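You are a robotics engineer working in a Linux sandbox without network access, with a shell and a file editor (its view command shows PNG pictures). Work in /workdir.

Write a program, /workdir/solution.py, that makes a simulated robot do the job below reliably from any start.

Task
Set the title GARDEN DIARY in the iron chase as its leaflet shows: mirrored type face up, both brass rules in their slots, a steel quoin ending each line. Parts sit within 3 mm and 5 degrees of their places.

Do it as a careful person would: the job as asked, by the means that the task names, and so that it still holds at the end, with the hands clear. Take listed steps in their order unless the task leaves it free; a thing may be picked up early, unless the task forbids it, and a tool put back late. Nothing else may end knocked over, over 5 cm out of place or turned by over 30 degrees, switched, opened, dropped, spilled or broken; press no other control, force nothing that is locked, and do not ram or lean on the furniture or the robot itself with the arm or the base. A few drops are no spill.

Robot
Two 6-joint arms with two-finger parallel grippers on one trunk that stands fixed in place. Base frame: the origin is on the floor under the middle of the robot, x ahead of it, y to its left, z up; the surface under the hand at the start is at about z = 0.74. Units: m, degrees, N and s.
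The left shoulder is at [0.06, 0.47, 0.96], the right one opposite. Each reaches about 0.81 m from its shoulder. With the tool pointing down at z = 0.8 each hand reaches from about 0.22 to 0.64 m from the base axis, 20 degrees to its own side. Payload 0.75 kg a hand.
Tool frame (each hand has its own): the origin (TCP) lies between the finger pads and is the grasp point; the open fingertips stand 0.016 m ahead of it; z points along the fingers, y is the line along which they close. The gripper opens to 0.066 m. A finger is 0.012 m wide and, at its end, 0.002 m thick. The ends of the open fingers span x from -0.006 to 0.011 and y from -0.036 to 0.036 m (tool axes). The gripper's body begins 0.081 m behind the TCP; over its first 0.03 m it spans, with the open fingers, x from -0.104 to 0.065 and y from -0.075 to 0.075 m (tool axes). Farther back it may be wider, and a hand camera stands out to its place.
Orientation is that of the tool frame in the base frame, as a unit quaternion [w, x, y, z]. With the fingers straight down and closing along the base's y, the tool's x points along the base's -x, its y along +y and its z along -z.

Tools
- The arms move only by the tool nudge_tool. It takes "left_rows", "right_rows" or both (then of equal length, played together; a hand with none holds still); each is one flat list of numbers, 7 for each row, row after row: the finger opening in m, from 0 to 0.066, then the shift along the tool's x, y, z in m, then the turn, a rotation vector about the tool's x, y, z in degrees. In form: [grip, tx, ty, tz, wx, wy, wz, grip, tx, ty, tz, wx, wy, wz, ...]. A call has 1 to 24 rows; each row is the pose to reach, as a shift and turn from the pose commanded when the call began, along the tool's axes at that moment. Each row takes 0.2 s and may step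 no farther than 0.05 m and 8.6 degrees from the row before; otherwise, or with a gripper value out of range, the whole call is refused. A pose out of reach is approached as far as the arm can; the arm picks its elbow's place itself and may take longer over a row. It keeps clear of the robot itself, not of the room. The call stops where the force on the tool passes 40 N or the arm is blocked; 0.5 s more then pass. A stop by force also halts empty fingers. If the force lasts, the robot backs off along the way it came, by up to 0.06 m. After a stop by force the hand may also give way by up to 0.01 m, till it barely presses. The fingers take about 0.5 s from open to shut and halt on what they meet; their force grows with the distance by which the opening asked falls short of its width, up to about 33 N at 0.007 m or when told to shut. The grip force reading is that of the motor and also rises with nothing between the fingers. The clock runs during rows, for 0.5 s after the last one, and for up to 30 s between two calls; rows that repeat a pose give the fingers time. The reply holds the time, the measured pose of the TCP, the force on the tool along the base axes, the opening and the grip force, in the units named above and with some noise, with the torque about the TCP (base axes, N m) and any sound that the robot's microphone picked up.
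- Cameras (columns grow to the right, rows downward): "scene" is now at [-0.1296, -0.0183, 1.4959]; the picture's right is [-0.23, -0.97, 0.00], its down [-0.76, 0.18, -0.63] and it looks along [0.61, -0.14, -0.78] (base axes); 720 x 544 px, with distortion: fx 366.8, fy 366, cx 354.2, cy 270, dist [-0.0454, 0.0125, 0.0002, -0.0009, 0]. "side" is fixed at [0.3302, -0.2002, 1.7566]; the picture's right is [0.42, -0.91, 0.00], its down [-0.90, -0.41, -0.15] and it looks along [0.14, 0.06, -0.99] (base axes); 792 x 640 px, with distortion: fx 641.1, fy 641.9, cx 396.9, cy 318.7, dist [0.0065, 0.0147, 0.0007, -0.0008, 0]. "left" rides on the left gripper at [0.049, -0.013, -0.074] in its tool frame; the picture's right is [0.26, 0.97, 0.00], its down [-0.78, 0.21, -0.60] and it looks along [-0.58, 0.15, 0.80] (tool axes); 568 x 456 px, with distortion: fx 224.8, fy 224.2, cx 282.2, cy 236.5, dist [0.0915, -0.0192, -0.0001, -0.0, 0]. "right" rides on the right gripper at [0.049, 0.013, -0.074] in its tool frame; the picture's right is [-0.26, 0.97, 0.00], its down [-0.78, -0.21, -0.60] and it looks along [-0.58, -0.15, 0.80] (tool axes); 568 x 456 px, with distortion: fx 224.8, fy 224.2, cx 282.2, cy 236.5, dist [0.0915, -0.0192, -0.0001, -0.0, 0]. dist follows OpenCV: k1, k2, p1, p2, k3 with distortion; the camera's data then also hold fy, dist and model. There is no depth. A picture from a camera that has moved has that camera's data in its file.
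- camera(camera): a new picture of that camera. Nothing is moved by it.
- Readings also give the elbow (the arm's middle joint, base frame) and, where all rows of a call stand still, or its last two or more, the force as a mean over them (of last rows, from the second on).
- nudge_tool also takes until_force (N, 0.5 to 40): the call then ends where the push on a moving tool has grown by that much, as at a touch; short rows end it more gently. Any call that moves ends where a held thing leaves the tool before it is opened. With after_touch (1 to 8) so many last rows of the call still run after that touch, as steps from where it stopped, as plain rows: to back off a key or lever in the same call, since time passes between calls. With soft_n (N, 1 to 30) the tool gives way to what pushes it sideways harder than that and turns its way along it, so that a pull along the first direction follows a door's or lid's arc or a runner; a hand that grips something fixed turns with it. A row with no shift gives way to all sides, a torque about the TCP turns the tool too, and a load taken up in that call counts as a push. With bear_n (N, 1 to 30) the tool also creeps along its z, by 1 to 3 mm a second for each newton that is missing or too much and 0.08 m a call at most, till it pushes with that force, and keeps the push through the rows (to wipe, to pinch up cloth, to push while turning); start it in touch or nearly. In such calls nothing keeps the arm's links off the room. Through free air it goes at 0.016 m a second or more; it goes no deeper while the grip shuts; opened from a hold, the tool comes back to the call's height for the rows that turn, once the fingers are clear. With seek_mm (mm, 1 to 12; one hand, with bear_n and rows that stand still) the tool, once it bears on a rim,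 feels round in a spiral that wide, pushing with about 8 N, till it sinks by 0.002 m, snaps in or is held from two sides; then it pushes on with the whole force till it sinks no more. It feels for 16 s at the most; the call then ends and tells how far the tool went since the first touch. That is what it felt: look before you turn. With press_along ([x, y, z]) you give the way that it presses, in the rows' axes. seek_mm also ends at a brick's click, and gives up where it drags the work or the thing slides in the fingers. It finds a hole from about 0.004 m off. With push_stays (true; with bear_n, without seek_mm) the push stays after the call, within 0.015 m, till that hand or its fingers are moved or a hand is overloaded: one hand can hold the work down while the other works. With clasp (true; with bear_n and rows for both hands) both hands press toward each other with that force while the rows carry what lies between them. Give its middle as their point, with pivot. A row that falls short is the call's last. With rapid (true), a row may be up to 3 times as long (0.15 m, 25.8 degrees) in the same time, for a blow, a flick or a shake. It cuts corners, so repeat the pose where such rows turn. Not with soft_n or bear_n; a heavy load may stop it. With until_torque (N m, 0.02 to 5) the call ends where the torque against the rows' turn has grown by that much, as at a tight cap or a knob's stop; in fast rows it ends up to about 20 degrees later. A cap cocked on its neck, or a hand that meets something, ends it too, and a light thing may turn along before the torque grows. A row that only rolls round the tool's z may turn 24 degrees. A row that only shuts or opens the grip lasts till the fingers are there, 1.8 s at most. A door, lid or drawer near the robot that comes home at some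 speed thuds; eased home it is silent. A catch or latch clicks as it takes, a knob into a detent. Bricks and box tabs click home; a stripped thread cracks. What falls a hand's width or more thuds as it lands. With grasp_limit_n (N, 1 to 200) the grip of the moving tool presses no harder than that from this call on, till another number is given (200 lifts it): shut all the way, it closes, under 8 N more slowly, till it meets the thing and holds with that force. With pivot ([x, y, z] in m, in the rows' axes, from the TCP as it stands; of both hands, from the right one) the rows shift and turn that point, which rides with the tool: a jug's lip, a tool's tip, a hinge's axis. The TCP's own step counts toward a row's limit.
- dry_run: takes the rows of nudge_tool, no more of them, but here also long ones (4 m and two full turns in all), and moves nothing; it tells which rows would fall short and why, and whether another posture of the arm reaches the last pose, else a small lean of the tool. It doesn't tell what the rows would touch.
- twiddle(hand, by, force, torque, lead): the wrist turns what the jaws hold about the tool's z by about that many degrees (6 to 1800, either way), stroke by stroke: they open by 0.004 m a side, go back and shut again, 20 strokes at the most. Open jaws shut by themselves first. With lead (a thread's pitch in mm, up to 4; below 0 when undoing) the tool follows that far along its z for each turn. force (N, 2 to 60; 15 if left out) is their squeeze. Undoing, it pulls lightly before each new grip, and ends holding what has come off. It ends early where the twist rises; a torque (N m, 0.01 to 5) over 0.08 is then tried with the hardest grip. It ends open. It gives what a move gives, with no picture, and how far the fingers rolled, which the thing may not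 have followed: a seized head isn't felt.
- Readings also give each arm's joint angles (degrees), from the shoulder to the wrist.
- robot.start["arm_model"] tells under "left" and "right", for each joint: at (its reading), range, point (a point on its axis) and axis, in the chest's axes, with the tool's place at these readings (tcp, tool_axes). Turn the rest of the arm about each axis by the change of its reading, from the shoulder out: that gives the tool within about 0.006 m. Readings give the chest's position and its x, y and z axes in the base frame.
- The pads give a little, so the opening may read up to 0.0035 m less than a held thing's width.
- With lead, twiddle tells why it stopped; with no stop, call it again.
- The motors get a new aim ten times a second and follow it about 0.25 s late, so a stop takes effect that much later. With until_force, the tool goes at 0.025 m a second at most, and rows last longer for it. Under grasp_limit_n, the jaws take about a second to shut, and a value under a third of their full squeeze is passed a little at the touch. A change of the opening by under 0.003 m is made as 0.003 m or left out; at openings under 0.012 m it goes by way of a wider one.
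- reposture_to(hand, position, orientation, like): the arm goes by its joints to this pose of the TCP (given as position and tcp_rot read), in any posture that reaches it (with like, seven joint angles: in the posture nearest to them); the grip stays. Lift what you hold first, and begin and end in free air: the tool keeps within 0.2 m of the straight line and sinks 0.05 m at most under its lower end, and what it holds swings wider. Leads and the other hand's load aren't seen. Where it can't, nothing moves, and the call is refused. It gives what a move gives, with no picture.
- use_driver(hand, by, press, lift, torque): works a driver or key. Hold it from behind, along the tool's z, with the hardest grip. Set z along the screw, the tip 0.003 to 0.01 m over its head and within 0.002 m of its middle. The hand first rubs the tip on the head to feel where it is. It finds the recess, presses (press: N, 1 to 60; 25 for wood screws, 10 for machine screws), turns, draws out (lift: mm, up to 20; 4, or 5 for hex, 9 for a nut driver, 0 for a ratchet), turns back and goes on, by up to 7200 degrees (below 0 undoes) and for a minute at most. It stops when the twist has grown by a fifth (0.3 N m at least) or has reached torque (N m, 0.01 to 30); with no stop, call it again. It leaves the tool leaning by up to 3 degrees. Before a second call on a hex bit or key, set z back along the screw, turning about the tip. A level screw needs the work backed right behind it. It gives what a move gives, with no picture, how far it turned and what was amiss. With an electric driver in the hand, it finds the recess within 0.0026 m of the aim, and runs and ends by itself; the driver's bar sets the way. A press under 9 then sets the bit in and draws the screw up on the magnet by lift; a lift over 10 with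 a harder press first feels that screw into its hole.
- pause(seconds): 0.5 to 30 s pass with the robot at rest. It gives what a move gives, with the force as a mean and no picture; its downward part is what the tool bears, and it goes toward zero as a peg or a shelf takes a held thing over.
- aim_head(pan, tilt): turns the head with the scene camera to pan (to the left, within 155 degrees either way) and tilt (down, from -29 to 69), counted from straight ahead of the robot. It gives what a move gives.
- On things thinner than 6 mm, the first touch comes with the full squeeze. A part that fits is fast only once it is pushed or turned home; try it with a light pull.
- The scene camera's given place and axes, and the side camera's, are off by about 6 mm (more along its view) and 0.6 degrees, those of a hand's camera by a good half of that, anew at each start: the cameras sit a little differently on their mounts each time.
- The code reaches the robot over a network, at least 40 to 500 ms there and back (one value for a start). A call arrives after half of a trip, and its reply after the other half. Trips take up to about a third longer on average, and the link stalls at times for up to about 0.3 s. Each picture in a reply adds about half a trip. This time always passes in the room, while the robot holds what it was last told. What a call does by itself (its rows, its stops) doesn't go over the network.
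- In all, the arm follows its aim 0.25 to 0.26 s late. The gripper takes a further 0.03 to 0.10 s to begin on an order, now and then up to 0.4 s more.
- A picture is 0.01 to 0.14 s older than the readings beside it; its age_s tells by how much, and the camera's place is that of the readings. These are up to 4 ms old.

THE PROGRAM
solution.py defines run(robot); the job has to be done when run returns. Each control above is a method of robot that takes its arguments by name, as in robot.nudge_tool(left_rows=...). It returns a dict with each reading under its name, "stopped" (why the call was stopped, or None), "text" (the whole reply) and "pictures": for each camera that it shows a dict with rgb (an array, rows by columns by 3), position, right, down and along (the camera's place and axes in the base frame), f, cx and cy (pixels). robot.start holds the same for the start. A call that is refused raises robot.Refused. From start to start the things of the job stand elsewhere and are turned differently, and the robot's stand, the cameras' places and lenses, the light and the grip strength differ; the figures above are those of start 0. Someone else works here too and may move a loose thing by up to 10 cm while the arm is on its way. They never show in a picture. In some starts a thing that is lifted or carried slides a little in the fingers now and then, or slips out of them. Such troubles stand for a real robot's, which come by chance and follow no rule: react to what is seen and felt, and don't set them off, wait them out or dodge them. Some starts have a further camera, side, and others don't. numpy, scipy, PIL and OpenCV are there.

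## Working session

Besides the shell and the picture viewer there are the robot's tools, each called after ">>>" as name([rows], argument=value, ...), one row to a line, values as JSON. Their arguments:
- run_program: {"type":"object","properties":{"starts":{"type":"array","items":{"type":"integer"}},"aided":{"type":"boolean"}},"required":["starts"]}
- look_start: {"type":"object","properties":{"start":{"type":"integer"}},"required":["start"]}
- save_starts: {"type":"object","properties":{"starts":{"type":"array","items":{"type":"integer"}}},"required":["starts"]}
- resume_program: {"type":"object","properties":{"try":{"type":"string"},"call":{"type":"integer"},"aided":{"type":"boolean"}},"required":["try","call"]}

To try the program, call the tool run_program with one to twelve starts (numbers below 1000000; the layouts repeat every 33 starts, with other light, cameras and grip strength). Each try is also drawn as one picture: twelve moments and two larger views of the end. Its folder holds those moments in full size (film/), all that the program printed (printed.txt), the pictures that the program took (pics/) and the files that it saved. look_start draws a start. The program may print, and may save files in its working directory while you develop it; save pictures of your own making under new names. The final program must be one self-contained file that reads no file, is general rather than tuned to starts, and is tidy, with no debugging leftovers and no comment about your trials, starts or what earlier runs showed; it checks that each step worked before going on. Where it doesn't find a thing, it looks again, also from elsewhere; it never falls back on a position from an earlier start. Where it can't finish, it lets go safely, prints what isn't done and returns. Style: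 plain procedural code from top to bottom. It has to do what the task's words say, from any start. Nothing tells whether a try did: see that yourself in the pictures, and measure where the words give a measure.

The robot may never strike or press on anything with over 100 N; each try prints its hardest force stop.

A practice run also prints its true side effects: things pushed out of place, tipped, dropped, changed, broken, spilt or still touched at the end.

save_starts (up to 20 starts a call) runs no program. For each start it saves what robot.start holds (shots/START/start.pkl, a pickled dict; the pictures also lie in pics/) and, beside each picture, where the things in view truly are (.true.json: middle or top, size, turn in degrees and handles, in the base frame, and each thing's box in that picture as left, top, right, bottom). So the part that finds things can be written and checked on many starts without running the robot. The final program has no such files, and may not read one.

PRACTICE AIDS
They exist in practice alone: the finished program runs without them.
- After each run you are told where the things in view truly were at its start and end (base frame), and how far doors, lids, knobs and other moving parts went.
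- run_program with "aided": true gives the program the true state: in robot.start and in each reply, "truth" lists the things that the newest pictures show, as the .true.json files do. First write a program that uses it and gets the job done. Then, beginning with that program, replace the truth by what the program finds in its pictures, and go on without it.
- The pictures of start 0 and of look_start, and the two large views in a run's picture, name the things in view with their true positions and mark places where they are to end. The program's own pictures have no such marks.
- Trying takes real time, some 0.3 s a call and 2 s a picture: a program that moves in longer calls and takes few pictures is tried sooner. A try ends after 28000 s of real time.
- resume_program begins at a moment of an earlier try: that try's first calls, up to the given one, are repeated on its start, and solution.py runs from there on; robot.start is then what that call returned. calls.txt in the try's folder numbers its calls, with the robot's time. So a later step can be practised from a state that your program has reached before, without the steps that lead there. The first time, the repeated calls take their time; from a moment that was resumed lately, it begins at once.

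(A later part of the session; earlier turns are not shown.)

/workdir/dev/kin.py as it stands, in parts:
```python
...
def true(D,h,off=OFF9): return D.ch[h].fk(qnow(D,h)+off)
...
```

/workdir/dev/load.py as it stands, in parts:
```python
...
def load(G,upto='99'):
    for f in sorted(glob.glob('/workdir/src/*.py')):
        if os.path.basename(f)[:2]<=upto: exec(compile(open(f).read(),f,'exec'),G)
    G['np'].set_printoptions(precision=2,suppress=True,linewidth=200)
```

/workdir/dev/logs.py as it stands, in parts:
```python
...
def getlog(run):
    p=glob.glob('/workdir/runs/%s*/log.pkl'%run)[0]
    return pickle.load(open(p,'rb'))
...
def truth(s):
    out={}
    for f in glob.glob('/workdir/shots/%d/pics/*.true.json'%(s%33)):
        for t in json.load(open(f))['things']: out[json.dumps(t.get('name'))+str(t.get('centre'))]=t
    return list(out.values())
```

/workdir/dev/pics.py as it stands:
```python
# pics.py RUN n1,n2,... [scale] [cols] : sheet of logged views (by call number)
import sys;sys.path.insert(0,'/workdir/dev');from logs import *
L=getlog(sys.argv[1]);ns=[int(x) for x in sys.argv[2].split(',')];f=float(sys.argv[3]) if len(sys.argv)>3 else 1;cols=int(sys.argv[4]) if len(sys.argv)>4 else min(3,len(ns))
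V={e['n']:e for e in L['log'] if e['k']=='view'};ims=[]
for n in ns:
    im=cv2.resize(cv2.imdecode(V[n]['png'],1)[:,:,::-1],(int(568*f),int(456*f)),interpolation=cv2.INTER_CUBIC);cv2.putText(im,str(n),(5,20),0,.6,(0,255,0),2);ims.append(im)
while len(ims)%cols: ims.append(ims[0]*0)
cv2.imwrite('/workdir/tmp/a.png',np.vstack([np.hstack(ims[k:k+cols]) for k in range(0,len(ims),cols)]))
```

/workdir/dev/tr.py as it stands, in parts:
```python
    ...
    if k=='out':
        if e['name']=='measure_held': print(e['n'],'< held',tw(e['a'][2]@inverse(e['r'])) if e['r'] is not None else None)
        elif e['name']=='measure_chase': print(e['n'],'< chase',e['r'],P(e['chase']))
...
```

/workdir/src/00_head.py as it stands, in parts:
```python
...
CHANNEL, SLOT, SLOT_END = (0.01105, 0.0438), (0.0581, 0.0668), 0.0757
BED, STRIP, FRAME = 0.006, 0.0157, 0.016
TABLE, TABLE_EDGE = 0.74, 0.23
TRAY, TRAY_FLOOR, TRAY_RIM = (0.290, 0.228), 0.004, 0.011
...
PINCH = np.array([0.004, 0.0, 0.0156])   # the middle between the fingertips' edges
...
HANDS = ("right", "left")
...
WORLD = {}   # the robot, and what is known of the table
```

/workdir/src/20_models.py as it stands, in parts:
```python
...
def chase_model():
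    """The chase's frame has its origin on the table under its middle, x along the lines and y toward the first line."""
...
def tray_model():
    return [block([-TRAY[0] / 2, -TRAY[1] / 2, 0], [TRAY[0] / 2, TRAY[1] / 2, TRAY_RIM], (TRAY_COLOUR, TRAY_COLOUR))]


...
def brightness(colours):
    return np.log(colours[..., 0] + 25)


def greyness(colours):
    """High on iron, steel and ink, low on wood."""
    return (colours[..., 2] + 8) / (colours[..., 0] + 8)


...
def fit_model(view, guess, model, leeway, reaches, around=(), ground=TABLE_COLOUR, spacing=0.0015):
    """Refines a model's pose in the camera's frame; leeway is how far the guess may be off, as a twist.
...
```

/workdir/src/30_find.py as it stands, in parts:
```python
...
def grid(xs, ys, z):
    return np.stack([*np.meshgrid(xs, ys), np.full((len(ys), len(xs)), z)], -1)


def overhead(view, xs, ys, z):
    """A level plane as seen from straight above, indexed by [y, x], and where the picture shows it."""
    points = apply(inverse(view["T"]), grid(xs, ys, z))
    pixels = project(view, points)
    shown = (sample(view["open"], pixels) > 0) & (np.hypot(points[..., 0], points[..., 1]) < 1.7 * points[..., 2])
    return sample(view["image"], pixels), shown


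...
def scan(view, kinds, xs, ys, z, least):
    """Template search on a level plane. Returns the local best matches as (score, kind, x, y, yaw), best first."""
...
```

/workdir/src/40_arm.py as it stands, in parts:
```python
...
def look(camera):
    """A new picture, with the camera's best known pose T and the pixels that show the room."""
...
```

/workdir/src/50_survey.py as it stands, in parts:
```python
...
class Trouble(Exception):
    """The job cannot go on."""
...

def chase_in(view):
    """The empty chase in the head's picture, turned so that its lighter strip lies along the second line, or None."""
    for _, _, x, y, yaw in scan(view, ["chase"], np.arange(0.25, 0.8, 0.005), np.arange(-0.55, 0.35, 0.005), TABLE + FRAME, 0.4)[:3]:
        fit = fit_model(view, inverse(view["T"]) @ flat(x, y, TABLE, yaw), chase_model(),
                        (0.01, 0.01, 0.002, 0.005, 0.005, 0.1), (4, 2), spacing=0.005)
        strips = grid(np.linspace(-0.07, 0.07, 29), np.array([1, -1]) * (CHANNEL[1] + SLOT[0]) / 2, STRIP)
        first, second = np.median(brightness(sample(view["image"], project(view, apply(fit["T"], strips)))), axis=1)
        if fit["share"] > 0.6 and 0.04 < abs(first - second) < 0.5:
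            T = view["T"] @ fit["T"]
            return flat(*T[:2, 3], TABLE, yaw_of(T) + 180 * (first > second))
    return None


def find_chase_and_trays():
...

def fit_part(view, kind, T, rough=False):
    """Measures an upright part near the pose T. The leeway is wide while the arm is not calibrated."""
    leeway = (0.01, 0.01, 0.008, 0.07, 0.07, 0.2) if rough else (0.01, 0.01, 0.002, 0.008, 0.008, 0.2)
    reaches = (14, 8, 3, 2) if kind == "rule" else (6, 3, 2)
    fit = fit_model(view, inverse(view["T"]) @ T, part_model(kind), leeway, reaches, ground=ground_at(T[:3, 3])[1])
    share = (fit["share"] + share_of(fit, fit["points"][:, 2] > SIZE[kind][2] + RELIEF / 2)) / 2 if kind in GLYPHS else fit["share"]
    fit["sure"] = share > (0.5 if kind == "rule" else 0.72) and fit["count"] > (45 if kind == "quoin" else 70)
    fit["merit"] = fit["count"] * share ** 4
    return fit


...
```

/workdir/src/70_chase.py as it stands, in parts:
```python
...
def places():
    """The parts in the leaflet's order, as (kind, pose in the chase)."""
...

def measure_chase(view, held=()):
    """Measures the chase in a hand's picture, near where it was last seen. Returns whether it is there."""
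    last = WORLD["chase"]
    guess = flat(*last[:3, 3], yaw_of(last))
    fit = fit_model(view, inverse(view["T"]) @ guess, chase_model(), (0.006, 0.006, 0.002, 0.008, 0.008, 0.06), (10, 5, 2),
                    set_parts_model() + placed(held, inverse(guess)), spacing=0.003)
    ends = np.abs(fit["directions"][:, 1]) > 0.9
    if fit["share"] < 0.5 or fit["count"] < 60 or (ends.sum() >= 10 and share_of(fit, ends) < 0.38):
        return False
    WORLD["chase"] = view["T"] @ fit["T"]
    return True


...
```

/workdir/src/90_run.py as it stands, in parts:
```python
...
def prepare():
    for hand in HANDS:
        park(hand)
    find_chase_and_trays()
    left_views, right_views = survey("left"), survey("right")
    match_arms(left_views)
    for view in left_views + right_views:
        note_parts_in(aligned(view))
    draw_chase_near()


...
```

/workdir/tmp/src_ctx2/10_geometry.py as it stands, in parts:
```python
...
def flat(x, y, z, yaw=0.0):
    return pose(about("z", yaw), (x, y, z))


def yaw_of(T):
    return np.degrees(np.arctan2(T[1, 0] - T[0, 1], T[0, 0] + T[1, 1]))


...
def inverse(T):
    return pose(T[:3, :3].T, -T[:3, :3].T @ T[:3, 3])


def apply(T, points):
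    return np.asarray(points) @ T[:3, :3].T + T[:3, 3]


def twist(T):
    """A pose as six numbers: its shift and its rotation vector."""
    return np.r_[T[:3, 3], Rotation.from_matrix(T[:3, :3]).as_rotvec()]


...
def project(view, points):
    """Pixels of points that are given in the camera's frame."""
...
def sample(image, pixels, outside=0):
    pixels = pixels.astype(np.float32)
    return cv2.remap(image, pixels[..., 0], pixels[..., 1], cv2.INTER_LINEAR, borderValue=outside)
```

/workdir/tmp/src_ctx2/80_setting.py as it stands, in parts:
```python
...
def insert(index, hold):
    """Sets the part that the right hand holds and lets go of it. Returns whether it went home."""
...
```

View /workdir/tmp/a.png

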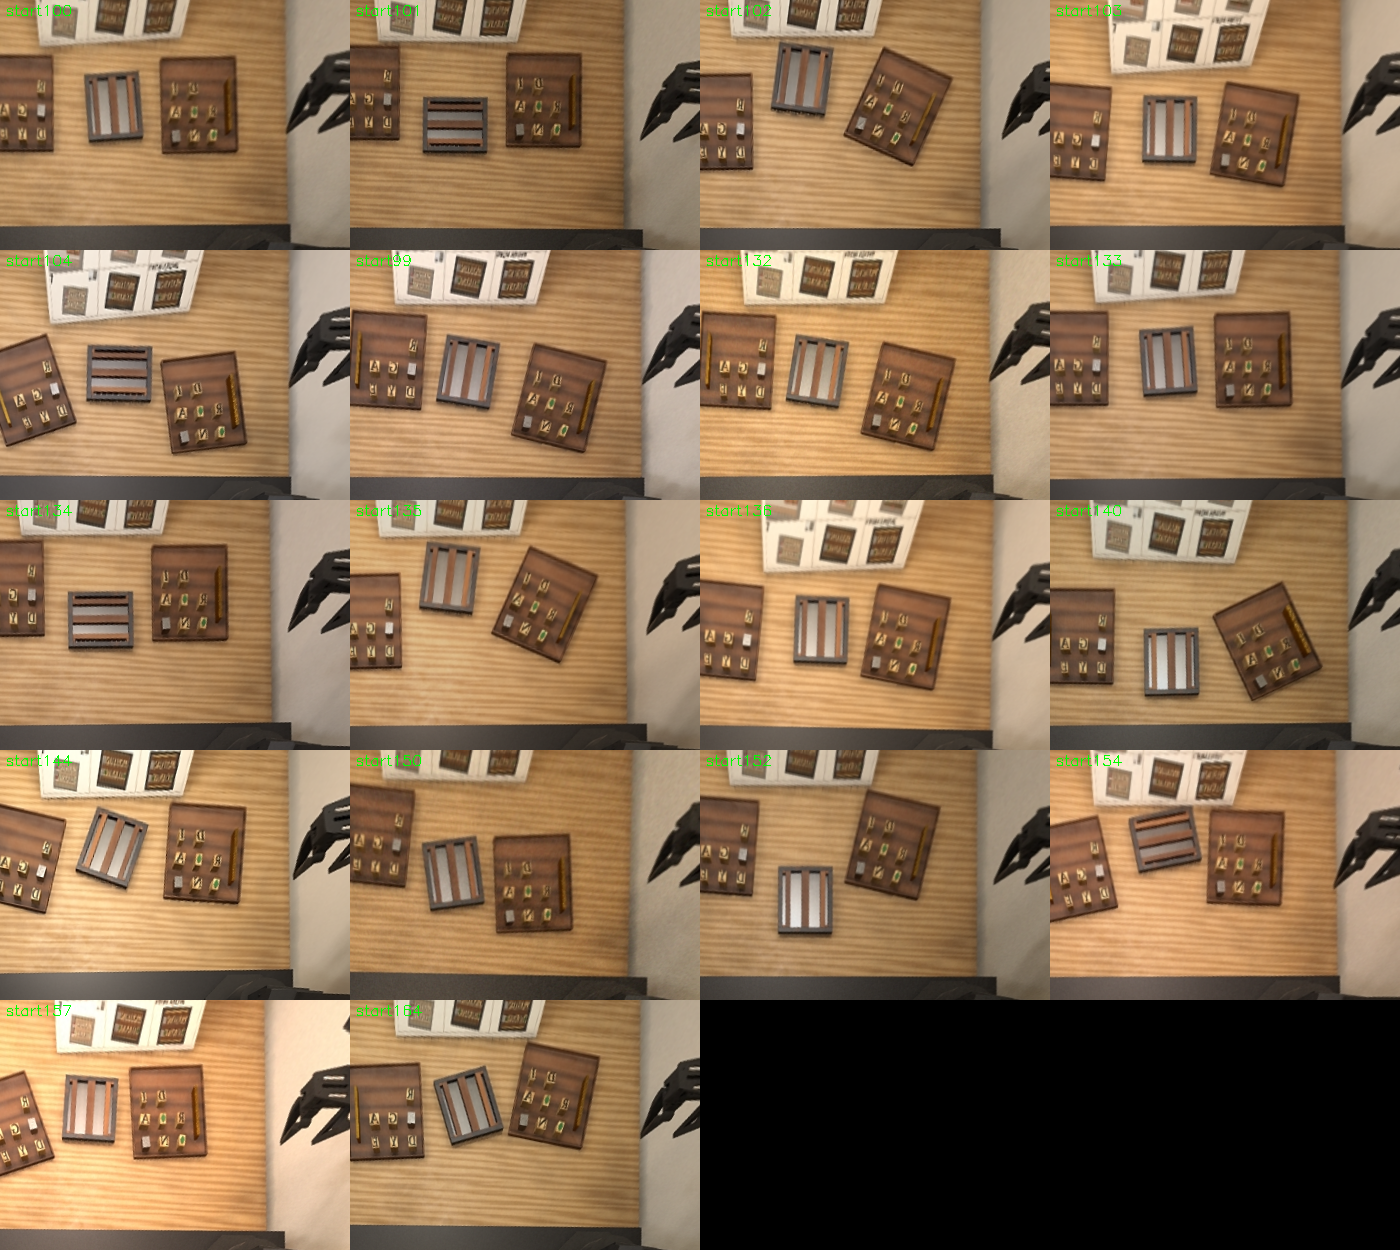

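```bash
cd /workdir && cp -r src tmp/src_ctx3 && python - <<'E'
import re
p='src/50_survey.py';s=open(p).read()
a=s.index('def chase_in(view)');b=s.index('def fit_part(')
s=s[:a]+'''def chase_in(view, wood):
    """The empty chase in the head's picture, turned so that its lighter strip lies along the second line, or None."""
    but_paper = dict(view, open=cv2.erode((view["image"][..., 2] < 0.75 * wood[0]).astype(np.uint8), np.ones((3, 3))))
    for _, _, x, y, yaw in scan(but_paper, ["chase"], np.arange(0.25, 0.8, 0.005), np.arange(-0.55, 0.35, 0.005), TABLE + FRAME, 0.4)[:3]:
        fit = fit_model(view, inverse(view["T"]) @ flat(x, y, TABLE, yaw), chase_model(),
                        (0.01, 0.01, 0.002, 0.005, 0.005, 0.1), (4, 2), spacing=0.005)
        strips = grid(np.linspace(-0.07, 0.07, 29), np.array([1, -1]) * (CHANNEL[1] + SLOT[0]) / 2, STRIP)
        first, second = np.median(brightness(sample(view["image"], project(view, apply(fit["T"], strips)))), axis=1)
        if fit["share"] > 0.6 and 0.04 < abs(first - second) < 0.5:
            T = view["T"] @ fit["T"]
            return flat(*T[:2, 3], TABLE, yaw_of(T) + 180 * (first > second))
    return None


def trays_in(view, wood):
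    """The two trays in the head's picture, the right one first."""
    only_wood = dict(view, open=(greyness(cv2.blur(view["image"], (3, 3))) < 1.45 * greyness(wood)).astype(np.uint8))
    matches = scan(only_wood, ["tray"], np.arange(0.15, 0.9, 0.008), np.arange(-0.8, 0.5, 0.008), TABLE + 0.008, 0.45)[:2]
    fits = [view["T"] @ fit_model(view, inverse(view["T"]) @ flat(x, y, TABLE, yaw), tray_model(), (0.01, 0.01, 0.0005, 0.002, 0.002, 0.1),
                                  (6, 3), spacing=0.005)["T"] for _, _, x, y, yaw in sorted(matches, key=lambda match: match[3])]
    return [flat(*T[:2, 3], TABLE, yaw_of(T)) for T in fits]


def wall_in(view, wood):
    """The y at which the table ends at the wall on the right."""
    ys = np.arange(-0.45, -0.9, -0.004)
    table, shown = overhead(view, np.arange(0.27, 0.75, 0.01), ys, TABLE)
    return ys[np.argmax(np.mean(shown & (greyness(table) < 1.3 * greyness(wood)), axis=1) < 0.15)]


def look_over_table():
    """Finds the chase, the trays and the wall with the head's camera."""
    for pan, tilt in ((-12, 50), (-25, 55), (5, 55), (-12, 40), (-12, 62)):
        WORLD["robot"].aim_head(pan=pan, tilt=tilt)
        view = look("scene")
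        wood = np.median(overhead(view, np.arange(0.245, 0.29, 0.005), np.arange(-0.45, 0.2, 0.005), TABLE)[0], axis=(0, 1))
        chase, trays, wall = chase_in(view, wood), trays_in(view, wood), wall_in(view, wood)
        if chase is not None and len(trays) == 2 and wall < trays[0][1, 3] - TRAY[1] / 2:
            WORLD.update(chase=chase, trays=dict(zip(HANDS, trays)), wall=wall)
            return
    raise Trouble("the chase and the two trays were not found")


'''+s[b:]
open(p,'w').write(s)
p='src/90_run.py';s=open(p).read();s=s.replace('find_chase_and_trays()','look_over_table()');open(p,'w').write(s)
E
cat > tmp/sv2.py <<'E'
import sys;sys.path.insert(0,'/workdir/dev');from load import *;load(globals(),'99');from logs import *
def tr(s):
    for t in truth(s):
        if 'chase' in t['name']: return t
for r,n,v,png in pickle.load(open('tmp/scenes.pkl','rb')):
    rgb=cv2.imdecode(png,1);v=dict(v,rgb=rgb,image=rgb.astype(np.float32),open=np.ones(rgb.shape[:2],np.uint8))
    wood = np.median(overhead(v, np.arange(0.245, 0.29, 0.005), np.arange(-0.45, 0.2, 0.005), TABLE)[0], axis=(0, 1))
    c,t,w=chase_in(v,wood),trays_in(v,wood),wall_in(v,wood)
    T=tr(int(r.split('start')[1]))
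    print(r,n,wood.round(),None if c is None else (c[:2,3]*1000,round(yaw_of(c),1)),'true',{k:T[k] for k in T if k in('centre','middle','turn','turn_deg','yaw')},[(x[:2,3]*1000).round() for x in t],round(w,3))
E
export OPENBLAS_NUM_THREADS=1; python tmp/sv2.py
```

```text
020_start100 4 [183. 143.  96.] (array([ 567.09, -140.3 ]), np.float64(4.0)) true {'centre': [0.564, -0.157, 0.748], 'yaw': 4.0} [array([ 580., -395.]), array([583., 151.])] -0.67
020_start101 4 [162. 123.  80.] (array([ 517.08, -115.48]), np.float64(-90.5)) true {'centre': [0.523, -0.114, 0.748], 'yaw': -90.0} [array([ 585., -380.]), array([621., 162.])] -0.626
020_start102 4 [188. 147. 101.] (array([ 646.2 , -106.42]), np.float64(-7.4)) true {'centre': [0.652, -0.099, 0.748], 'yaw': -7.0} [array([ 573., -393.]), array([526., 152.])] -0.65
020_start103 4 [202. 154. 103.] (array([ 503.56, -158.65]), np.float64(-1.0)) true {'centre': [0.503, -0.157, 0.748], 'yaw': -1.0} [array([ 485., -413.]), array([494., 134.])] -0.682
020_start104 4 [200. 158. 114.] (array([ 520.5 , -157.31]), np.float64(-91.3)) true {'centre': [0.521, -0.163, 0.748], 'yaw': -91.0} [array([ 430., -411.]), array([467., 114.])] -0.674
020_start99 4 [199. 156. 110.] (array([ 523.1, -153.6]), np.float64(-9.5)) true {'centre': [0.527, -0.156, 0.748], 'yaw': -9.0} [array([ 444., -425.]), array([557.,  88.])] -0.682
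021_start132 4 [222. 169. 110.] (array([ 527.91, -152.19]), np.float64(-9.0)) true {'centre': [0.527, -0.156, 0.748], 'yaw': -9.0} [array([ 448., -423.]), array([556.,  90.])] -0.678
021_start133 4 [186. 146. 102.] (array([ 556.31, -154.39]), np.float64(3.7)) true {'centre': [0.564, -0.157, 0.748], 'yaw': 4.0} [array([ 556., -408.]), array([571., 135.])] -0.682
021_start134 4 [189. 147. 102.] (array([ 527.85, -101.48]), np.float64(-89.5)) true {'centre': [0.523, -0.114, 0.748], 'yaw': -90.0} [array([ 609., -367.]), array([631., 178.])] -0.622
021_start135 4 [198. 152. 104.] (array([653.39, -99.56]), np.float64(-6.9)) true {'centre': [0.652, -0.099, 0.748], 'yaw': -7.0} [array([ 574., -381.]), array([525., 157.])] -0.638
021_start136 4 [217. 165. 110.] (array([ 501.52, -163.53]), np.float64(-1.9)) true {'centre': [0.503, -0.157, 0.748], 'yaw': -1.0} [array([ 474., -417.]), array([508., 129.])] -0.686
021_start140 4 [176. 139.  94.] (array([ 402.37, -162.91]), np.float64(-179.0)) true {'centre': [0.399, -0.153, 0.748], 'yaw': -179.0} [array([ 464., -451.]), array([480., 118.])] -0.702
021_start144 4 [228. 180. 127.] (array([ 591.11, -136.02]), np.float64(160.9)) true {'centre': [0.579, -0.147, 0.748], 'yaw': 160.0} [array([ 579., -412.]), array([570., 139.])] -0.678
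021_start150 4 [184. 138.  86.] (array([ 514.84, -108.84]), np.float64(7.6)) true {'centre': [0.507, -0.101, 0.748], 'yaw': 9.0} [array([ 491., -348.]), array([637., 130.])] -0.65
021_start152 4 [169. 132.  89.] (array([ 436.95, -114.96]), np.float64(-0.2)) true {'centre': [0.439, -0.113, 0.748], 'yaw': 0.0} [array([ 611., -377.]), array([604., 142.])] -0.638
021_start154 4 [220. 163. 111.] (array([ 623.68, -146.13]), np.float64(101.3)) true {'centre': [0.625, -0.153, 0.748], 'yaw': 101.0} [array([ 575., -386.]), array([540., 131.])] -0.67
021_start154 6 [220. 163. 111.] (array([ 623.47, -146.68]), np.float64(101.1)) true {'centre': [0.625, -0.153, 0.748], 'yaw': 101.0} [array([ 574., -387.]), array([529., 127.])] -0.67
021_start154 8 [218. 162. 110.] (array([ 621.18, -144.64]), np.float64(101.3)) true {'centre': [0.625, -0.153, 0.748], 'yaw': 101.0} [array([ 572., -383.]), array([526., 128.])] -0.666
021_start154 10 [221. 164. 112.] (array([ 625.6 , -146.97]), np.float64(101.3)) true {'centre': [0.625, -0.153, 0.748], 'yaw': 101.0} [array([ 577., -388.]), array([531., 127.])] -0.67
021_start154 12 [217. 161. 110.] (array([ 621.76, -145.35]), np.float64(101.1)) true {'centre': [0.625, -0.153, 0.748], 'yaw': 101.0} [array([ 571., -384.]), array([527., 128.])] -0.666
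021_start157 4 [253. 195. 131.] (array([574.57, -72.49]), np.float64(-3.5)) true {'centre': [0.585, -0.084, 0.748], 'yaw': -3.0} [array([ 546., -309.]), array([505., 183.])] -0.606
021_start164 4 [190. 150. 103.] (array([ 574.27, -154.82]), np.float64(16.2)) true {'centre': [0.573, -0.158, 0.748], 'yaw': 17.0} [array([ 599., -409.]), array([551.,  94.])] -0.678
```

```bash
cd /workdir; export OPENBLAS_NUM_THREADS=1; for r in 021_start134 021_start140 021_start150 021_start164; do echo $r; python dev/tr.py $r 0 9999 | grep -E "chase False|find_chase|> insert|< insert|STOP" | cut -c1-70 | tr '\n' ';' | cut -c1-2200; echo; done
```

```text
021_start134
38 < chase False (527.9,-101.5,740.0|-89.5 ln0.0);38 < find_chase None;53 < find_chase None;71 > insert 0 (4.0,0.0,27.7|0.0 ln179.9);79 < insert True;88 > insert 1 (3.5,0.0,29.1|0.0 ln179.8);95 < insert True;104 > insert 2 (3.9,0.0,28.5|0.0 ln179.7);118 < insert True;135 > insert 3 (3.3,0.0,29.5|0.0 ln179.8);141 < insert True;161 > insert 4 (2.7,0.0,29.0|0.0 ln179.8);173 < insert True;179 > insert 5 (3.1,0.0,29.3|0.0 ln179.7);217 < insert False;223 < find_chase None;229 > insert 5 (3.6,0.0,28.0|0.0 ln179.9);248 < insert True;256 > insert 6 (3.2,0.0,29.3|0.0 ln179.9);262 < insert True;279 > insert 7 (4.6,0.0,28.0|0.0 ln180.0);299 < insert True;318 > insert 8 (2.0,0.0,29.7|0.0 ln180.0);328 < insert True;345 > insert 9 (4.8,0.0,28.0|0.0 ln179.8);352 < insert True;395 > insert 10 (4.3,0.0,29.9|0.0 ln179.9);403 < insert True;422 > insert 11 (3.0,0.0,29.7|0.0 ln179.9);432 < insert True;438 > insert 12 (2.8,0.0,30.3|0.0 ln179.7);446 < insert True;454 > insert 13 (3.1,0.0,29.1|0.0 ln179.8);464 < insert True;489 > insert 14 (5.8,0.0,28.6|0.0 ln180.0);500 < insert True;508 > insert 15 (3.6,0.0,27.3|0.0 ln179.7);545 < insert False;552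 < find_chase None;558 > insert 15 (5.5,0.0,28.7|0.0 ln179.9);597 < insert False;603 < find_chase None;608 > insert 15 (5.0,0.0,28.1|0.0 ln179.9);609 STOP stopped in row 5 (right hand): the held thing left the tool; ;609 < insert False;

021_start140
38 < chase False (402.4,-162.9,740.0|-179.0 ln0.0);38 < find_chase None;57 > insert 0 (3.8,0.0,28.9|0.0 ln179.9);64 < insert True;71 > insert 1 (4.4,0.0,29.1|0.0 ln180.0);79 < insert True;86 > insert 2 (4.3,0.0,28.4|0.0 ln179.8);94 < insert True;101 > insert 3 (5.1,0.0,28.8|0.0 ln180.0);108 < insert True;128 > insert 4 (2.9,0.0,28.0|0.0 ln179.9);135 < insert True;142 > insert 5 (4.4,0.0,30.0|0.0 ln179.8);153 < insert True;160 > insert 6 (3.4,0.0,29.0|0.0 ln180.0);168 < insert True;188 > insert 7 (5.7,0.0,28.4|0.0 ln179.6);198 < insert True;205 > insert 8 (1.5,0.0,28.2|0.0 ln179.7);215 < insert True;235 > insert 9 (4.0,0.0,29.7|0.0 ln179.8);241 < insert True;264 > insert 10 (3.9,0.0,27.9|0.0 ln179.9);275 < insert True;295 > insert 11 (2.6,0.0,29.4|0.0 ln179.9);301 < insert True;308 > insert 12 (4.5,0.0,29.8|0.0 ln179.7);322 < insert True;330 > insert 13 (4.4,0.0,29.7|0.0 ln179.6);340 < insert True;362 > insert 14 (4.1,0.0,27.9|0.0 ln179.9);366 < chase False (403.2,-154.8,744.6|179.5 ln0.5);369 < find_chase None;372 < chase False (402.0,-153.8,745.5|179.4 ln0.4);375 < find_chase None;385 < insert True;393 > insert 15 (3.3,0.0,29.1|0.0 ln179.6);401 < insert True;421 > insert 16 (4.7,0.0,29.5|0.0 ln180.0);431 < insert True;

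021_start150
54 < chase False (514.8,-108.8,740.0|7.6 ln0.0);54 < find_chase None;56 < chase False (511.0,-96.3,741.1|9.0 ln0.1);58 < find_chase None;73 < find_chase None;90 > insert 0 (4.7,0.0,28.0|0.0 ln179.7);96 < insert True;102 > insert 1 (3.9,0.0,28.4|0.0 ln179.9);108 < insert True;114 > insert 2 (3.4,0.0,30.3|0.0 ln179.8);121 < insert True;127 > insert 3 (2.8,0.0,28.8|0.0 ln180.0);134 < insert True;153 > insert 4 (2.3,0.0,28.1|0.0 ln179.9);160 < insert True;166 > insert 5 (4.3,0.0,29.2|0.0 ln179.9);172 < insert True;178 > insert 6 (1.9,0.0,28.5|0.0 ln180.0);185 < insert True;202 > insert 7 (4.0,0.0,29.5|0.0 ln179.6);208 < insert True;214 > insert 8 (3.4,0.0,28.2|0.0 ln179.8);221 < insert True;240 > insert 9 (3.6,0.0,27.6|0.0 ln179.8);246 < insert True;384 STOP stopped in row 10 (right hand): the force on the tool passed ;392 STOP stopped in row 11 (right hand): the force on the tool passed ;393 STOP stopped in row 9 (right hand): the arm was blocked; the comma;406 STOP stopped in row 7 (right hand): the arm was blocked (hand on s;

021_start164
38 < find_chase None;40 < chase False (574.2,-160.2,741.4|16.4 ln0.2);42 < find_chase None;59 < chase False (396.5,-138.3,741.7|16.5 ln0.5);59 < find_chase None;80 > insert 0 (3.6,0.0,29.5|0.0 ln179.6);87 < insert True;96 > insert 1 (5.1,0.0,28.8|0.0 ln179.8);104 < insert True;111 > insert 2 (4.5,0.0,29.6|0.0 ln180.0);122 < insert True;142 > insert 3 (3.5,0.0,29.0|0.0 ln179.9);152 < insert True;171 > insert 4 (3.7,0.0,28.3|0.0 ln179.9);178 < insert True;185 > insert 5 (3.5,0.0,28.8|0.0 ln179.8);193 < insert True;200 > insert 6 (2.6,0.0,28.9|0.0 ln179.7);209 < insert True;228 > insert 7 (4.7,0.0,30.1|0.0 ln179.7);237 < insert True;253 > insert 8 (1.7,0.0,28.7|0.0 ln179.8);266 < insert True;285 > insert 9 (3.9,0.0,28.2|0.0 ln179.8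);296 < insert True;319 > insert 10 (3.5,0.0,28.3|0.0 ln179.9);328 < insert True;347 > insert 11 (3.9,0.0,28.7|0.0 ln179.8);358 < insert True;365 > insert 12 (3.7,0.0,29.3|0.0 ln180.0);374 < insert True;380 > insert 13 (4.4,0.0,27.2|0.0 ln179.7);398 < insert True;419 > insert 14 (4.0,0.0,28.0|0.0 ln179.9);427 < insert True;435 > insert 15 (4.1,0.0,28.4|0.0 ln179.9);442 < insert True;
```

```bash
cd /workdir && python -c "
import json
d=json.load(open('shots/5/pics/000_scene.true.json'));print(d.keys());print({k:(v if k!='things' else v[:2]) for k,v in d.items()})"; ls runs/020_start104 runs/020_start104/film; tail -c 1500 runs/020_start104/calls.txt
```

```text
dict_keys(['time_s', 'things'])
{'time_s': 0.0, 'things': [{'name': 'iron chase', 'centre': [0.521, -0.163, 0.748], 'size': [0.192, 0.16, 0.016], 'yaw': -91.0, 'tilt': 0, 'foot_top_z': [0.74, 0.756], 'box': [267, 201, 348, 262]}, {'name': 'letter g type', 'centre': [0.447, 0.08, 0.756], 'size': [0.024, 0.032, 0.023], 'yaw': -76.0, 'tilt': 0, 'foot_top_z': [0.744, 0.767], 'box': [219, 267, 236, 285]}]}
runs/020_start104:
calls.txt
film
film.png
log.pkl
pics
printed.txt
solution.py

runs/020_start104/film:
00_0s.png
01_34s.png
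02_62s.png
03_116s.png
04_169s.png
05_218s.png
06_306s.png
07_383s.png
08_530s.png
09_730s.png
10_813s.png
11_915s.png
ol
382 784.6 s nudge_tool
383 784.7 s camera
384 785.8 s nudge_tool
385 787.8 s nudge_tool
386 789.8 s nudge_tool
387 790.8 s nudge_tool
388 795.7 s nudge_tool
389 800.3 s nudge_tool
390 801.9 s nudge_tool
391 803.7 s nudge_tool
392 804.9 s nudge_tool
393 808.9 s nudge_tool
394 812.9 s nudge_tool
395 813.0 s camera
396 814.1 s nudge_tool
397 816.1 s nudge_tool
398 817.1 s nudge_tool
399 819.9 s nudge_tool
400 819.9 s camera
401 822.1 s nudge_tool
402 824.1 s nudge_tool
403 828.8 s nudge_tool
404 830.8 s nudge_tool
405 831.8 s nudge_tool
406 833.4 s nudge_tool
407 835.5 s nudge_tool
408 835.6 s camera
409 839.7 s nudge_tool
410 839.8 s camera
411 840.6 s nudge_tool
412 842.6 s nudge_tool
413 843.6 s nudge_tool
414 847.2 s nudge_tool
415 847.3 s camera
416 849.6 s nudge_tool
417 851.6 s nudge_tool
418 853.6 s nudge_tool
419 858.0 s nudge_tool
420 859.0 s nudge_tool
421 860.5 s nudge_tool
422 860.6 s camera
423 865.3 s nudge_tool
424 869.3 s nudge_tool
425 869.4 s camera
426 870.4 s nudge_tool
427 872.3 s nudge_tool
428 873.7 s nudge_tool
429 877.2 s nudge_tool
430 878.8 s nudge_tool
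431 881.0 s nudge_tool
432 882.2 s nudge_tool
433 886.6 s nudge_tool
434 890.6 s nudge_tool
435 890.7 s camera
436 891.6 s nudge_tool
437 893.6 s nudge_tool
438 895.6 s nudge_tool
439 896.6 s nudge_tool
440 899.2 s nudge_tool
441 899.3 s camera
442 901.7 s nudge_tool
443 903.7 s nudge_tool
444 908.3 s nudge_tool
445 909.3 s nudge_tool
446 910.6 s nudge_tool
447 910.7 s camera
448 915.4 s nudge_tool
```

View /workdir/runs/020_start104/film.png

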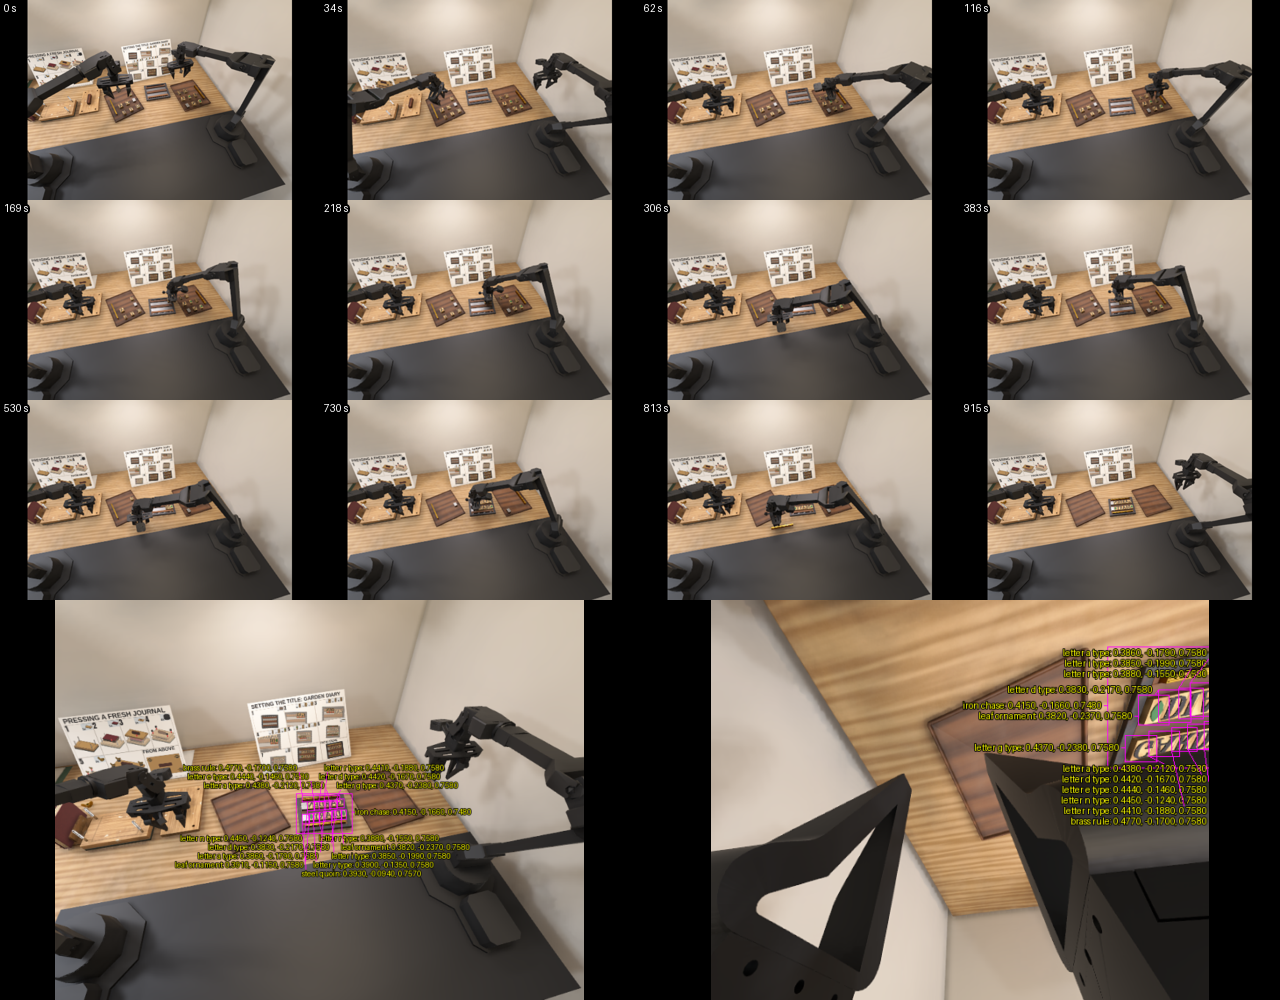

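```bash
cd /workdir && cat > tmp/in1.py <<'E'
import sys;sys.path.insert(0,'/workdir/dev');from load import *;load(globals(),'99');from logs import *
np.set_printoptions(precision=1)
def tw(T): return twist(T)*np.repeat([1000,180/np.pi],3)
for r in sys.argv[1:]:
    L=getlog(r)['log'];idx=None;print(r);rows=[]
    for i,e in enumerate(L):
        if e['k']=='in' and e['name']=='insert': idx,hold=e['a']
        if e['k']=='out' and e['name']=='insert': idx=None
        if idx is None: continue
        if e['k']=='out' and e['name']=='measure_held': hold=e['r']
        if e['k']=='out' and e['name']=='measure_chase': ch=e['chase']
        if e['k']=='move' and e['kw'].get('stride')==0.002:
            prev=[x for x in L[:i] if x['k']=='move'][-1]
            d=tw(inverse(ch@places()[idx][1])@e['T']@inverse(hold));d0=(apply(prev['T'],PINCH)-apply(prev['targets'][-1],PINCH))@ch[:3,:3]*1000
            if idx>=13 or d[2]>2: print('  ',e['n'],idx,'reached',d,'entry err',d0,'side',np.sign(apply(inverse(ch@places()[idx][1]),np.array([0.06,-.47,1]))[1]))
            else: rows.append(np.r_[d,d0])
    if rows: print('   types mean',np.mean(rows,0),'\n         sd  ',np.std(rows,0))
E
export OPENBLAS_NUM_THREADS=1; python tmp/in1.py 020_start104 021_start134 021_start140 021_start150 021_start164
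```

```text
020_start104
   374 13 reached [-1.4  0.  -0.7  0.3  0.1  0.1] entry err [-0.4 -0.3  0.3] side -1.0
   404 14 reached [-0.2  0.  -0.9  0.2  0.   0.1] entry err [-0.3  0.7  0.9] side -1.0
   419 15 reached [ 0.7 -0.7 -0.7 -0.2 -0.   0.1] entry err [0.7 0.3 0.3] side -1.0
   444 16 reached [-0.1  0.   0.6  0.1 -0.1  0.1] entry err [-0.9  0.4 -0.5] side -1.0
   types mean [-0.2 -0.1 -0.9  0.   0.1  0.2 -0.1 -0.   0.1] 
         sd   [0.7 0.2 0.4 0.1 0.2 0.2 0.7 0.6 0.5]
021_start134
   201 5 reached [-9.4  2.8  9.4  1.1  2.   0.6] entry err [1.2 0.2 1.9] side -1.0
   209 5 reached [-10.1   5.9  15.2   1.2   1.8   0.6] entry err [0.1 0.9 1.6] side -1.0
   217 5 reached [-4.6  1.4  7.9  0.4  0.6  1. ] entry err [ 0.9 -1.4 -0.7] side -1.0
   239 5 reached [-5.   2.5  4.   0.9  1.1  0.6] entry err [-0.5 -0.6  1.5] side -1.0
   246 5 reached [-2.1 -0.1  2.4 -0.2  0.4  0.4] entry err [ 0.6 -0.6 -0.6] side -1.0
   462 13 reached [-0.1 -0.3 -1.3 -0.4  0.  -0.2] entry err [-1.   0.2  0.7] side -1.0
   498 14 reached [ 0.5  1.  -1.2  0.   0.1  0.1] entry err [ 0.8  0.6 -1.7] side -1.0
   types mean [-0.7  0.  -1.1  0.   0.1 -0.  -0.1  0.   0. ] 
         sd   [0.7 0.2 1.  0.1 0.2 0.2 0.4 0.4 0.6]
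021_start140
   338 13 reached [-2.9  0.4  0.3 -0.2  0.3 -0.3] entry err [ 0.4 -0.3 -0.4] side 1.0
   383 14 reached [ 4.   0.5  1.9  0.7 -0.6  0.4] entry err [-0.3 -0.1  0.4] side 1.0
   399 15 reached [ 1.1 -0.6 -1.4 -0.   0.   0.1] entry err [-0.5 -0.4 -0.8] side 1.0
   429 16 reached [ 1.2 -0.2 -1.8  0.1 -0.3  0.1] entry err [-0.7 -0.6  0.3] side 1.0
   types mean [ 0.2 -0.1 -0.8 -0.1  0.2 -0.1  0.3  0.1  0.2] 
         sd   [0.8 0.2 0.5 0.1 0.2 0.1 0.7 0.5 0.5]
021_start150
   types mean [-0.3  0.1 -0.6  0.1 -0.  -0.  -0.3  0.  -0.2] 
         sd   [0.5 0.3 0.2 0.1 0.1 0.1 0.6 0.6 0.4]
021_start164
   387 13 reached [ 7.9 -1.1  5.6  0.7 -1.2 -0.7] entry err [ 0.1 -0.2 -0.6] side -1.0
   396 13 reached [ 1.1  0.3 -3.4  0.1  0.2 -0.3] entry err [-0.9 -0.2  0.2] side -1.0
   425 14 reached [ 3.2  0.6  2.2  0.3 -0.9  0.2] entry err [ 0.3 -0.6  0.4] side -1.0
   440 15 reached [ 0.7  0.2 -0.1 -0.  -0.2 -0.2] entry err [ 0.8  0.1 -0.2] side -1.0
   types mean [-0.1  0.1 -0.9 -0.  -0.2 -0.  -0.3  0.3  0. ] 
         sd   [0.9 0.2 0.3 0.1 0.2 0.2 0.5 0.6 0.3]
```

```bash
cd /workdir && cat > tmp/in2.py <<'E'
import sys;sys.path.insert(0,'/workdir/dev');from load import *;load(globals(),'99');from logs import *
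for r in sorted(glob.glob('runs/02[01]_*')):
    L=getlog(os.path.basename(r))['log']
    for e in L:
        if e['k']=='in' and e['name']=='pick':
            p=e['a'][0]['part'] if isinstance(e['a'][0],dict) else e['a'][1]
            if p['T'][0,3]<0.245: print(r,e['n'],p['kind'],p['T'][:3,3]*1000)
E
export OPENBLAS_NUM_THREADS=1; python tmp/in2.py; python dev/tr.py 021_start134 352 396 m | cut -c1-150
```

```text
352   mv r 1 [ 373 -150  800] err [-0.2  0.9 -0.7] [-0.1 -0.1  0.2] gap 40.8
352 < insert True
353 VIEW right
353 < chase True (401.2,-136.8,742.4|-95.0 ln0.6)
353 < check_seat True
353 < set_part None
353 > set_part 10
353 > fetch R
353 > search R 1
355   mv r 5 [ 435 -120  867] err [-0.3  0.4 -0.8] [-0.3  0.4  0. ] gap 65.8
356 VIEW right
357   mv r 5 [ 384 -103  867] err [-0.2  1.1 -0.6] [ 0.1 -0.2  0.1] gap 65.8
358 VIEW right
360   mv r 5 [ 418 -171  867] err [-0.2  0.3 -0.3] [ 0.3  0.  -0. ] gap 65.8
361 VIEW right
362   mv r 5 [ 414 -133  867] err [-0.1  1.2 -0.7] [-0.3 -0.1  0.1] gap 65.8
363 VIEW right
364   mv r 5 [ 521 -149  872] err [ 2.5 -3.2  0.2] [ 0.   0.3 -0.2] gap 65.8
365 VIEW right
366   mv r 5 [ 356 -380  864] err [ 0.7  0.2 -2.4] [ 0.2 -0.6 -0.1] gap 65.8
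367   mv l 5 [397  -8 878] err [ 2.2 -1.8  0.6] [0.6 0.2 0.2] gap 65.8
368 VIEW left
369   mv l 5 [336 300 904] err [-3.3  3.1 -2.8] [-0.5 -0.1  0.3] gap 65.8
370   mv r 5 [ 289 -126  867] err [-5.2  1.2  2.4] [-0.3  0.6  0.7] gap 65.8
371 VIEW right
372   mv r 5 [ 417 -294  867] err [ 0.9  0.5 -2. ] [-0.   0.1 -0.2] gap 65.8
373 VIEW right
374   mv r 5 [ 356 -380  864] err [-0.7 -0.1 -1.1] [ 0.2 -0.  -0.1] gap 65.8
375   mv l 5 [504   9 879] err [ 0.7 -0.7 -3.3] [ 0.4  0.  -0.4] gap 65.8
376 VIEW left
376 < search None
376 > pick left R(668.6,95.6,744.0|-95.8 ln0.0) ln45
377   mv l 5 [669  96 792] err [1.4 0.8 1.4] [-0.1  0.3  0.4] gap 43.8
378 VIEW left
378 < pick None
378 > search R 1
378 < search None
378 > search R 1
378 < search None
378 > pick left R(664.6,93.0,744.0|-96.0 ln0.0) ln45
379   mv l 5 [665  93 792] err [ 0.9 -2.7  2.1] [-0.5 -0.5  0. ] gap 43.8
380 VIEW left
381   mv l 1 [665  93 784] err [-0.4  0.8 -3.5] [0.5 0.3 0.1] gap 43.8
382   mv l 7 [665  93 760] err [-0.5 -0.2  1.2] [ 0.  -0.2 -0.2] gap 43.8
382 < settle True
383   mv l 0 [664  93 760] err [0. 0. 0.] [0. 0. 0.] gap 19.0
383 < pick (-0.0,-8.6,28.2|90.0 ln134.8)
383 > put_down left R
384   mv l 5 [290 -30 784] err [ 0.4 -0.9  1.1] [ 0.1 -0.4 -0.1] gap 18.9
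385   mv l 1 [290 -30 748] err [ 1.  -0.2  5.6] [-0.3 -0.1  0.1] gap 18.9
386   mv l 0 [291 -28 747] err [0. 0. 0.] [0. 0. 0.] gap 35.9
387   mv l 1 [291 -28 808] err [0.7 2.9 1.1] [0.4 0.1 0.4] gap 35.9
387 < put_down True
387 > search R 1
387 < search None
387 > search R 1
387 < search None
387 > pick right R(291.0,-30.3,740.0|150.1 ln0.0) ln0 plain
389   mv l 5 [336 300 904] err [0.1 4.2 0.8] [ 0.3  0.3 -0.1] gap 35.9
391   mv r 5 [291 -30 788] err [ 0.  -0.2 -1.3] [-0.2 -0.1  0.5] gap 49.8
392 VIEW right
393   mv r 1 [285 -30 780] err [0.6 0.  0.9] [-0.  -0.  -0.4] gap 49.8
394   mv r 7 [285 -30 756] err [-0.6 -0.3  1.1] [ 0.3 -0.1 -0.3] gap 49.8
394 < settle True
395   mv r 0 [284 -31 756] err [0. 0. 0.] [0. 0. 0.] gap 30.8
395 < pick (4.3,0.0,29.9|0.0 ln179.9)
395 < fetch (4.3,0.0,29.9|0.0 ln179.9)
395 > insert 10 (4.3,0.0,29.9|0.0 ln179.9)
```

```bash
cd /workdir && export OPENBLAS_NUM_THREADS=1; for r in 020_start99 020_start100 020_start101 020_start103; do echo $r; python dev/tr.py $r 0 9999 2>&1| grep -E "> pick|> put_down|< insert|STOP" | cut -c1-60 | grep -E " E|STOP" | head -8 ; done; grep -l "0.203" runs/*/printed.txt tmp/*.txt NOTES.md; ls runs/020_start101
```

```text
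020_start99
142 > pick left E(471.8,128.2,744.0|-89.4 ln0.0)
148 > put_down left E
152 > pick right E(274.6,-1.2,740.0|-179.8 ln0.0)
020_start100
51 STOP stopped in row 6 (right hand): the held thing left t
286 > pick left E(480.1,165.9,744.0|-86.1 ln0.0)
292 > put_down left E
296 > pick right E(276.2,-1.7,740.0|-179.7 ln0.0)
325 > put_down right E
331 > pick right E(307.3,-75.7,740.0|0.5 ln0.0)
356 > put_down right E
362 > pick right E(289.8,-163.8,740.0|-0.1 ln0.0)
020_start101
171 > pick left E(523.7,195.3,744.0|-86.0 ln0.0)
177 > put_down left E
181 > pick right E(277.7,-2.7,740.0|179.7 ln0.0)
378 STOP stopped in row 4 (right hand): the held thing left 
020_start103
184 > pick left E(397.0,179.9,744.0|-89.8 ln0.0)
191 > put_down left E
195 > pick right E(277.2,0.7,740.0|-179.4 ln0.0)
226 > put_down right E
232 > pick right E(306.7,-360.0,740.0|0.2 ln0.0)
257 > put_down right E
263 > pick right E(307.1,-298.8,740.0|-0.0 ln0.0)
288 > put_down right E
runs/004_start9/printed.txt
calls.txt
film
film.png
log.pkl
pics
printed.txt
solution.py
```

```bash
cd /workdir && export OPENBLAS_NUM_THREADS=1; python dev/tr.py 020_start99 150 175 2>&1| cut -c1-100 | head -40; python dev/tr.py 020_start100 45 60 m 2>&1| cut -c1-130 | head -40
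```

```text
152 < put_down True
152 > search E 1
152 < search None
152 > search E 1
152 < search None
152 > pick right E(274.6,-1.2,740.0|-179.8 ln0.0)
157 VIEW right
157 < pick None
157 > search E 1
160 VIEW right
162 VIEW right
165 VIEW right
167 VIEW right
169 VIEW right
169 < search None
169 > search E 1
171 VIEW right
173 VIEW right
45   mv r 7 [ 552 -160  763] err [-0.   1.4  0.3] [-0.3 -0.2 -0.1] gap 30.0
45 < settle True
46   mv r 1 [ 552 -160  753] err [-0.2 -1.2 -1.5] [-0.2  0.3  0. ] gap 30.0
47   mv r 0 [ 551 -160  750] err [0. 0. 0.] [0. 0. 0.] gap 21.8
48   mv r 1 [ 520 -168  753] err [ 4.6 -2.5 -1.5] [ 0.3 -0.3  0.6] gap 22.0
49   mv r 1 [ 485 -173  753] err [10.1 -5.9  1.6] [ 0.2 -1.1  0.8] gap 22.0
50   mv r 1 [ 448 -178  753] err [12.5 -7.   4.6] [ 0.8 -1.2  0.4] gap 21.8
51 STOP stopped in row 6 (right hand): the held thing left the tool; the commanded pose is now the measured one
51   mv r 1 [ 414 -184  753] err [ 6.4 -0.5  5.9] [ 0.8 -0.8 -0.2] gap 19.2
52   mv r 1 [ 420 -184  759] err [ 0.2 -0.2  0.1] [ 0. -0.  0.] gap 19.2
53   mv r 0 [ 420 -185  759] err [0. 0. 0.] [0. 0. 0.] gap 28.2
54   mv r 5 [ 468 -170  873] err [-0.2 -0.2  6.8] [ 0.5 -0.4  0. ] gap 28.2
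55 VIEW right
55 < chase False (434.9,-183.6,742.4|3.2 ln0.4)
55 < chase True (518.4,-180.7,742.0|4.1 ln0.5)
55 < chase True (518.4,-180.7,742.0|4.1 ln0.5)
55 < find_chase None
56   mv r 5 [ 518 -181  782] err [1.5 1.1 2.4] [ 0.2 -0.2 -0.3] gap 31.2
57 VIEW right
57 < chase True (519.5,-180.6,742.4|4.0 ln0.4)
58   mv r 7 [ 519 -181  763] err [0.2 0.9 0.5] [-0.  -0.1  0.2] gap 31.2
58 < settle True
59   mv r 1 [ 519 -181  753] err [ 0.9 -0.5  0.4] [-0.   0.   0.1] gap 31.2
60   mv r 0 [ 520 -181  753] err [0. 0. 0.] [0. 0. 0.] gap 21.8
```

```bash
cd /workdir && export OPENBLAS_NUM_THREADS=1; python dev/pics.py 020_start99 157,160,162 0.8 3
```

```text
(no output)
```

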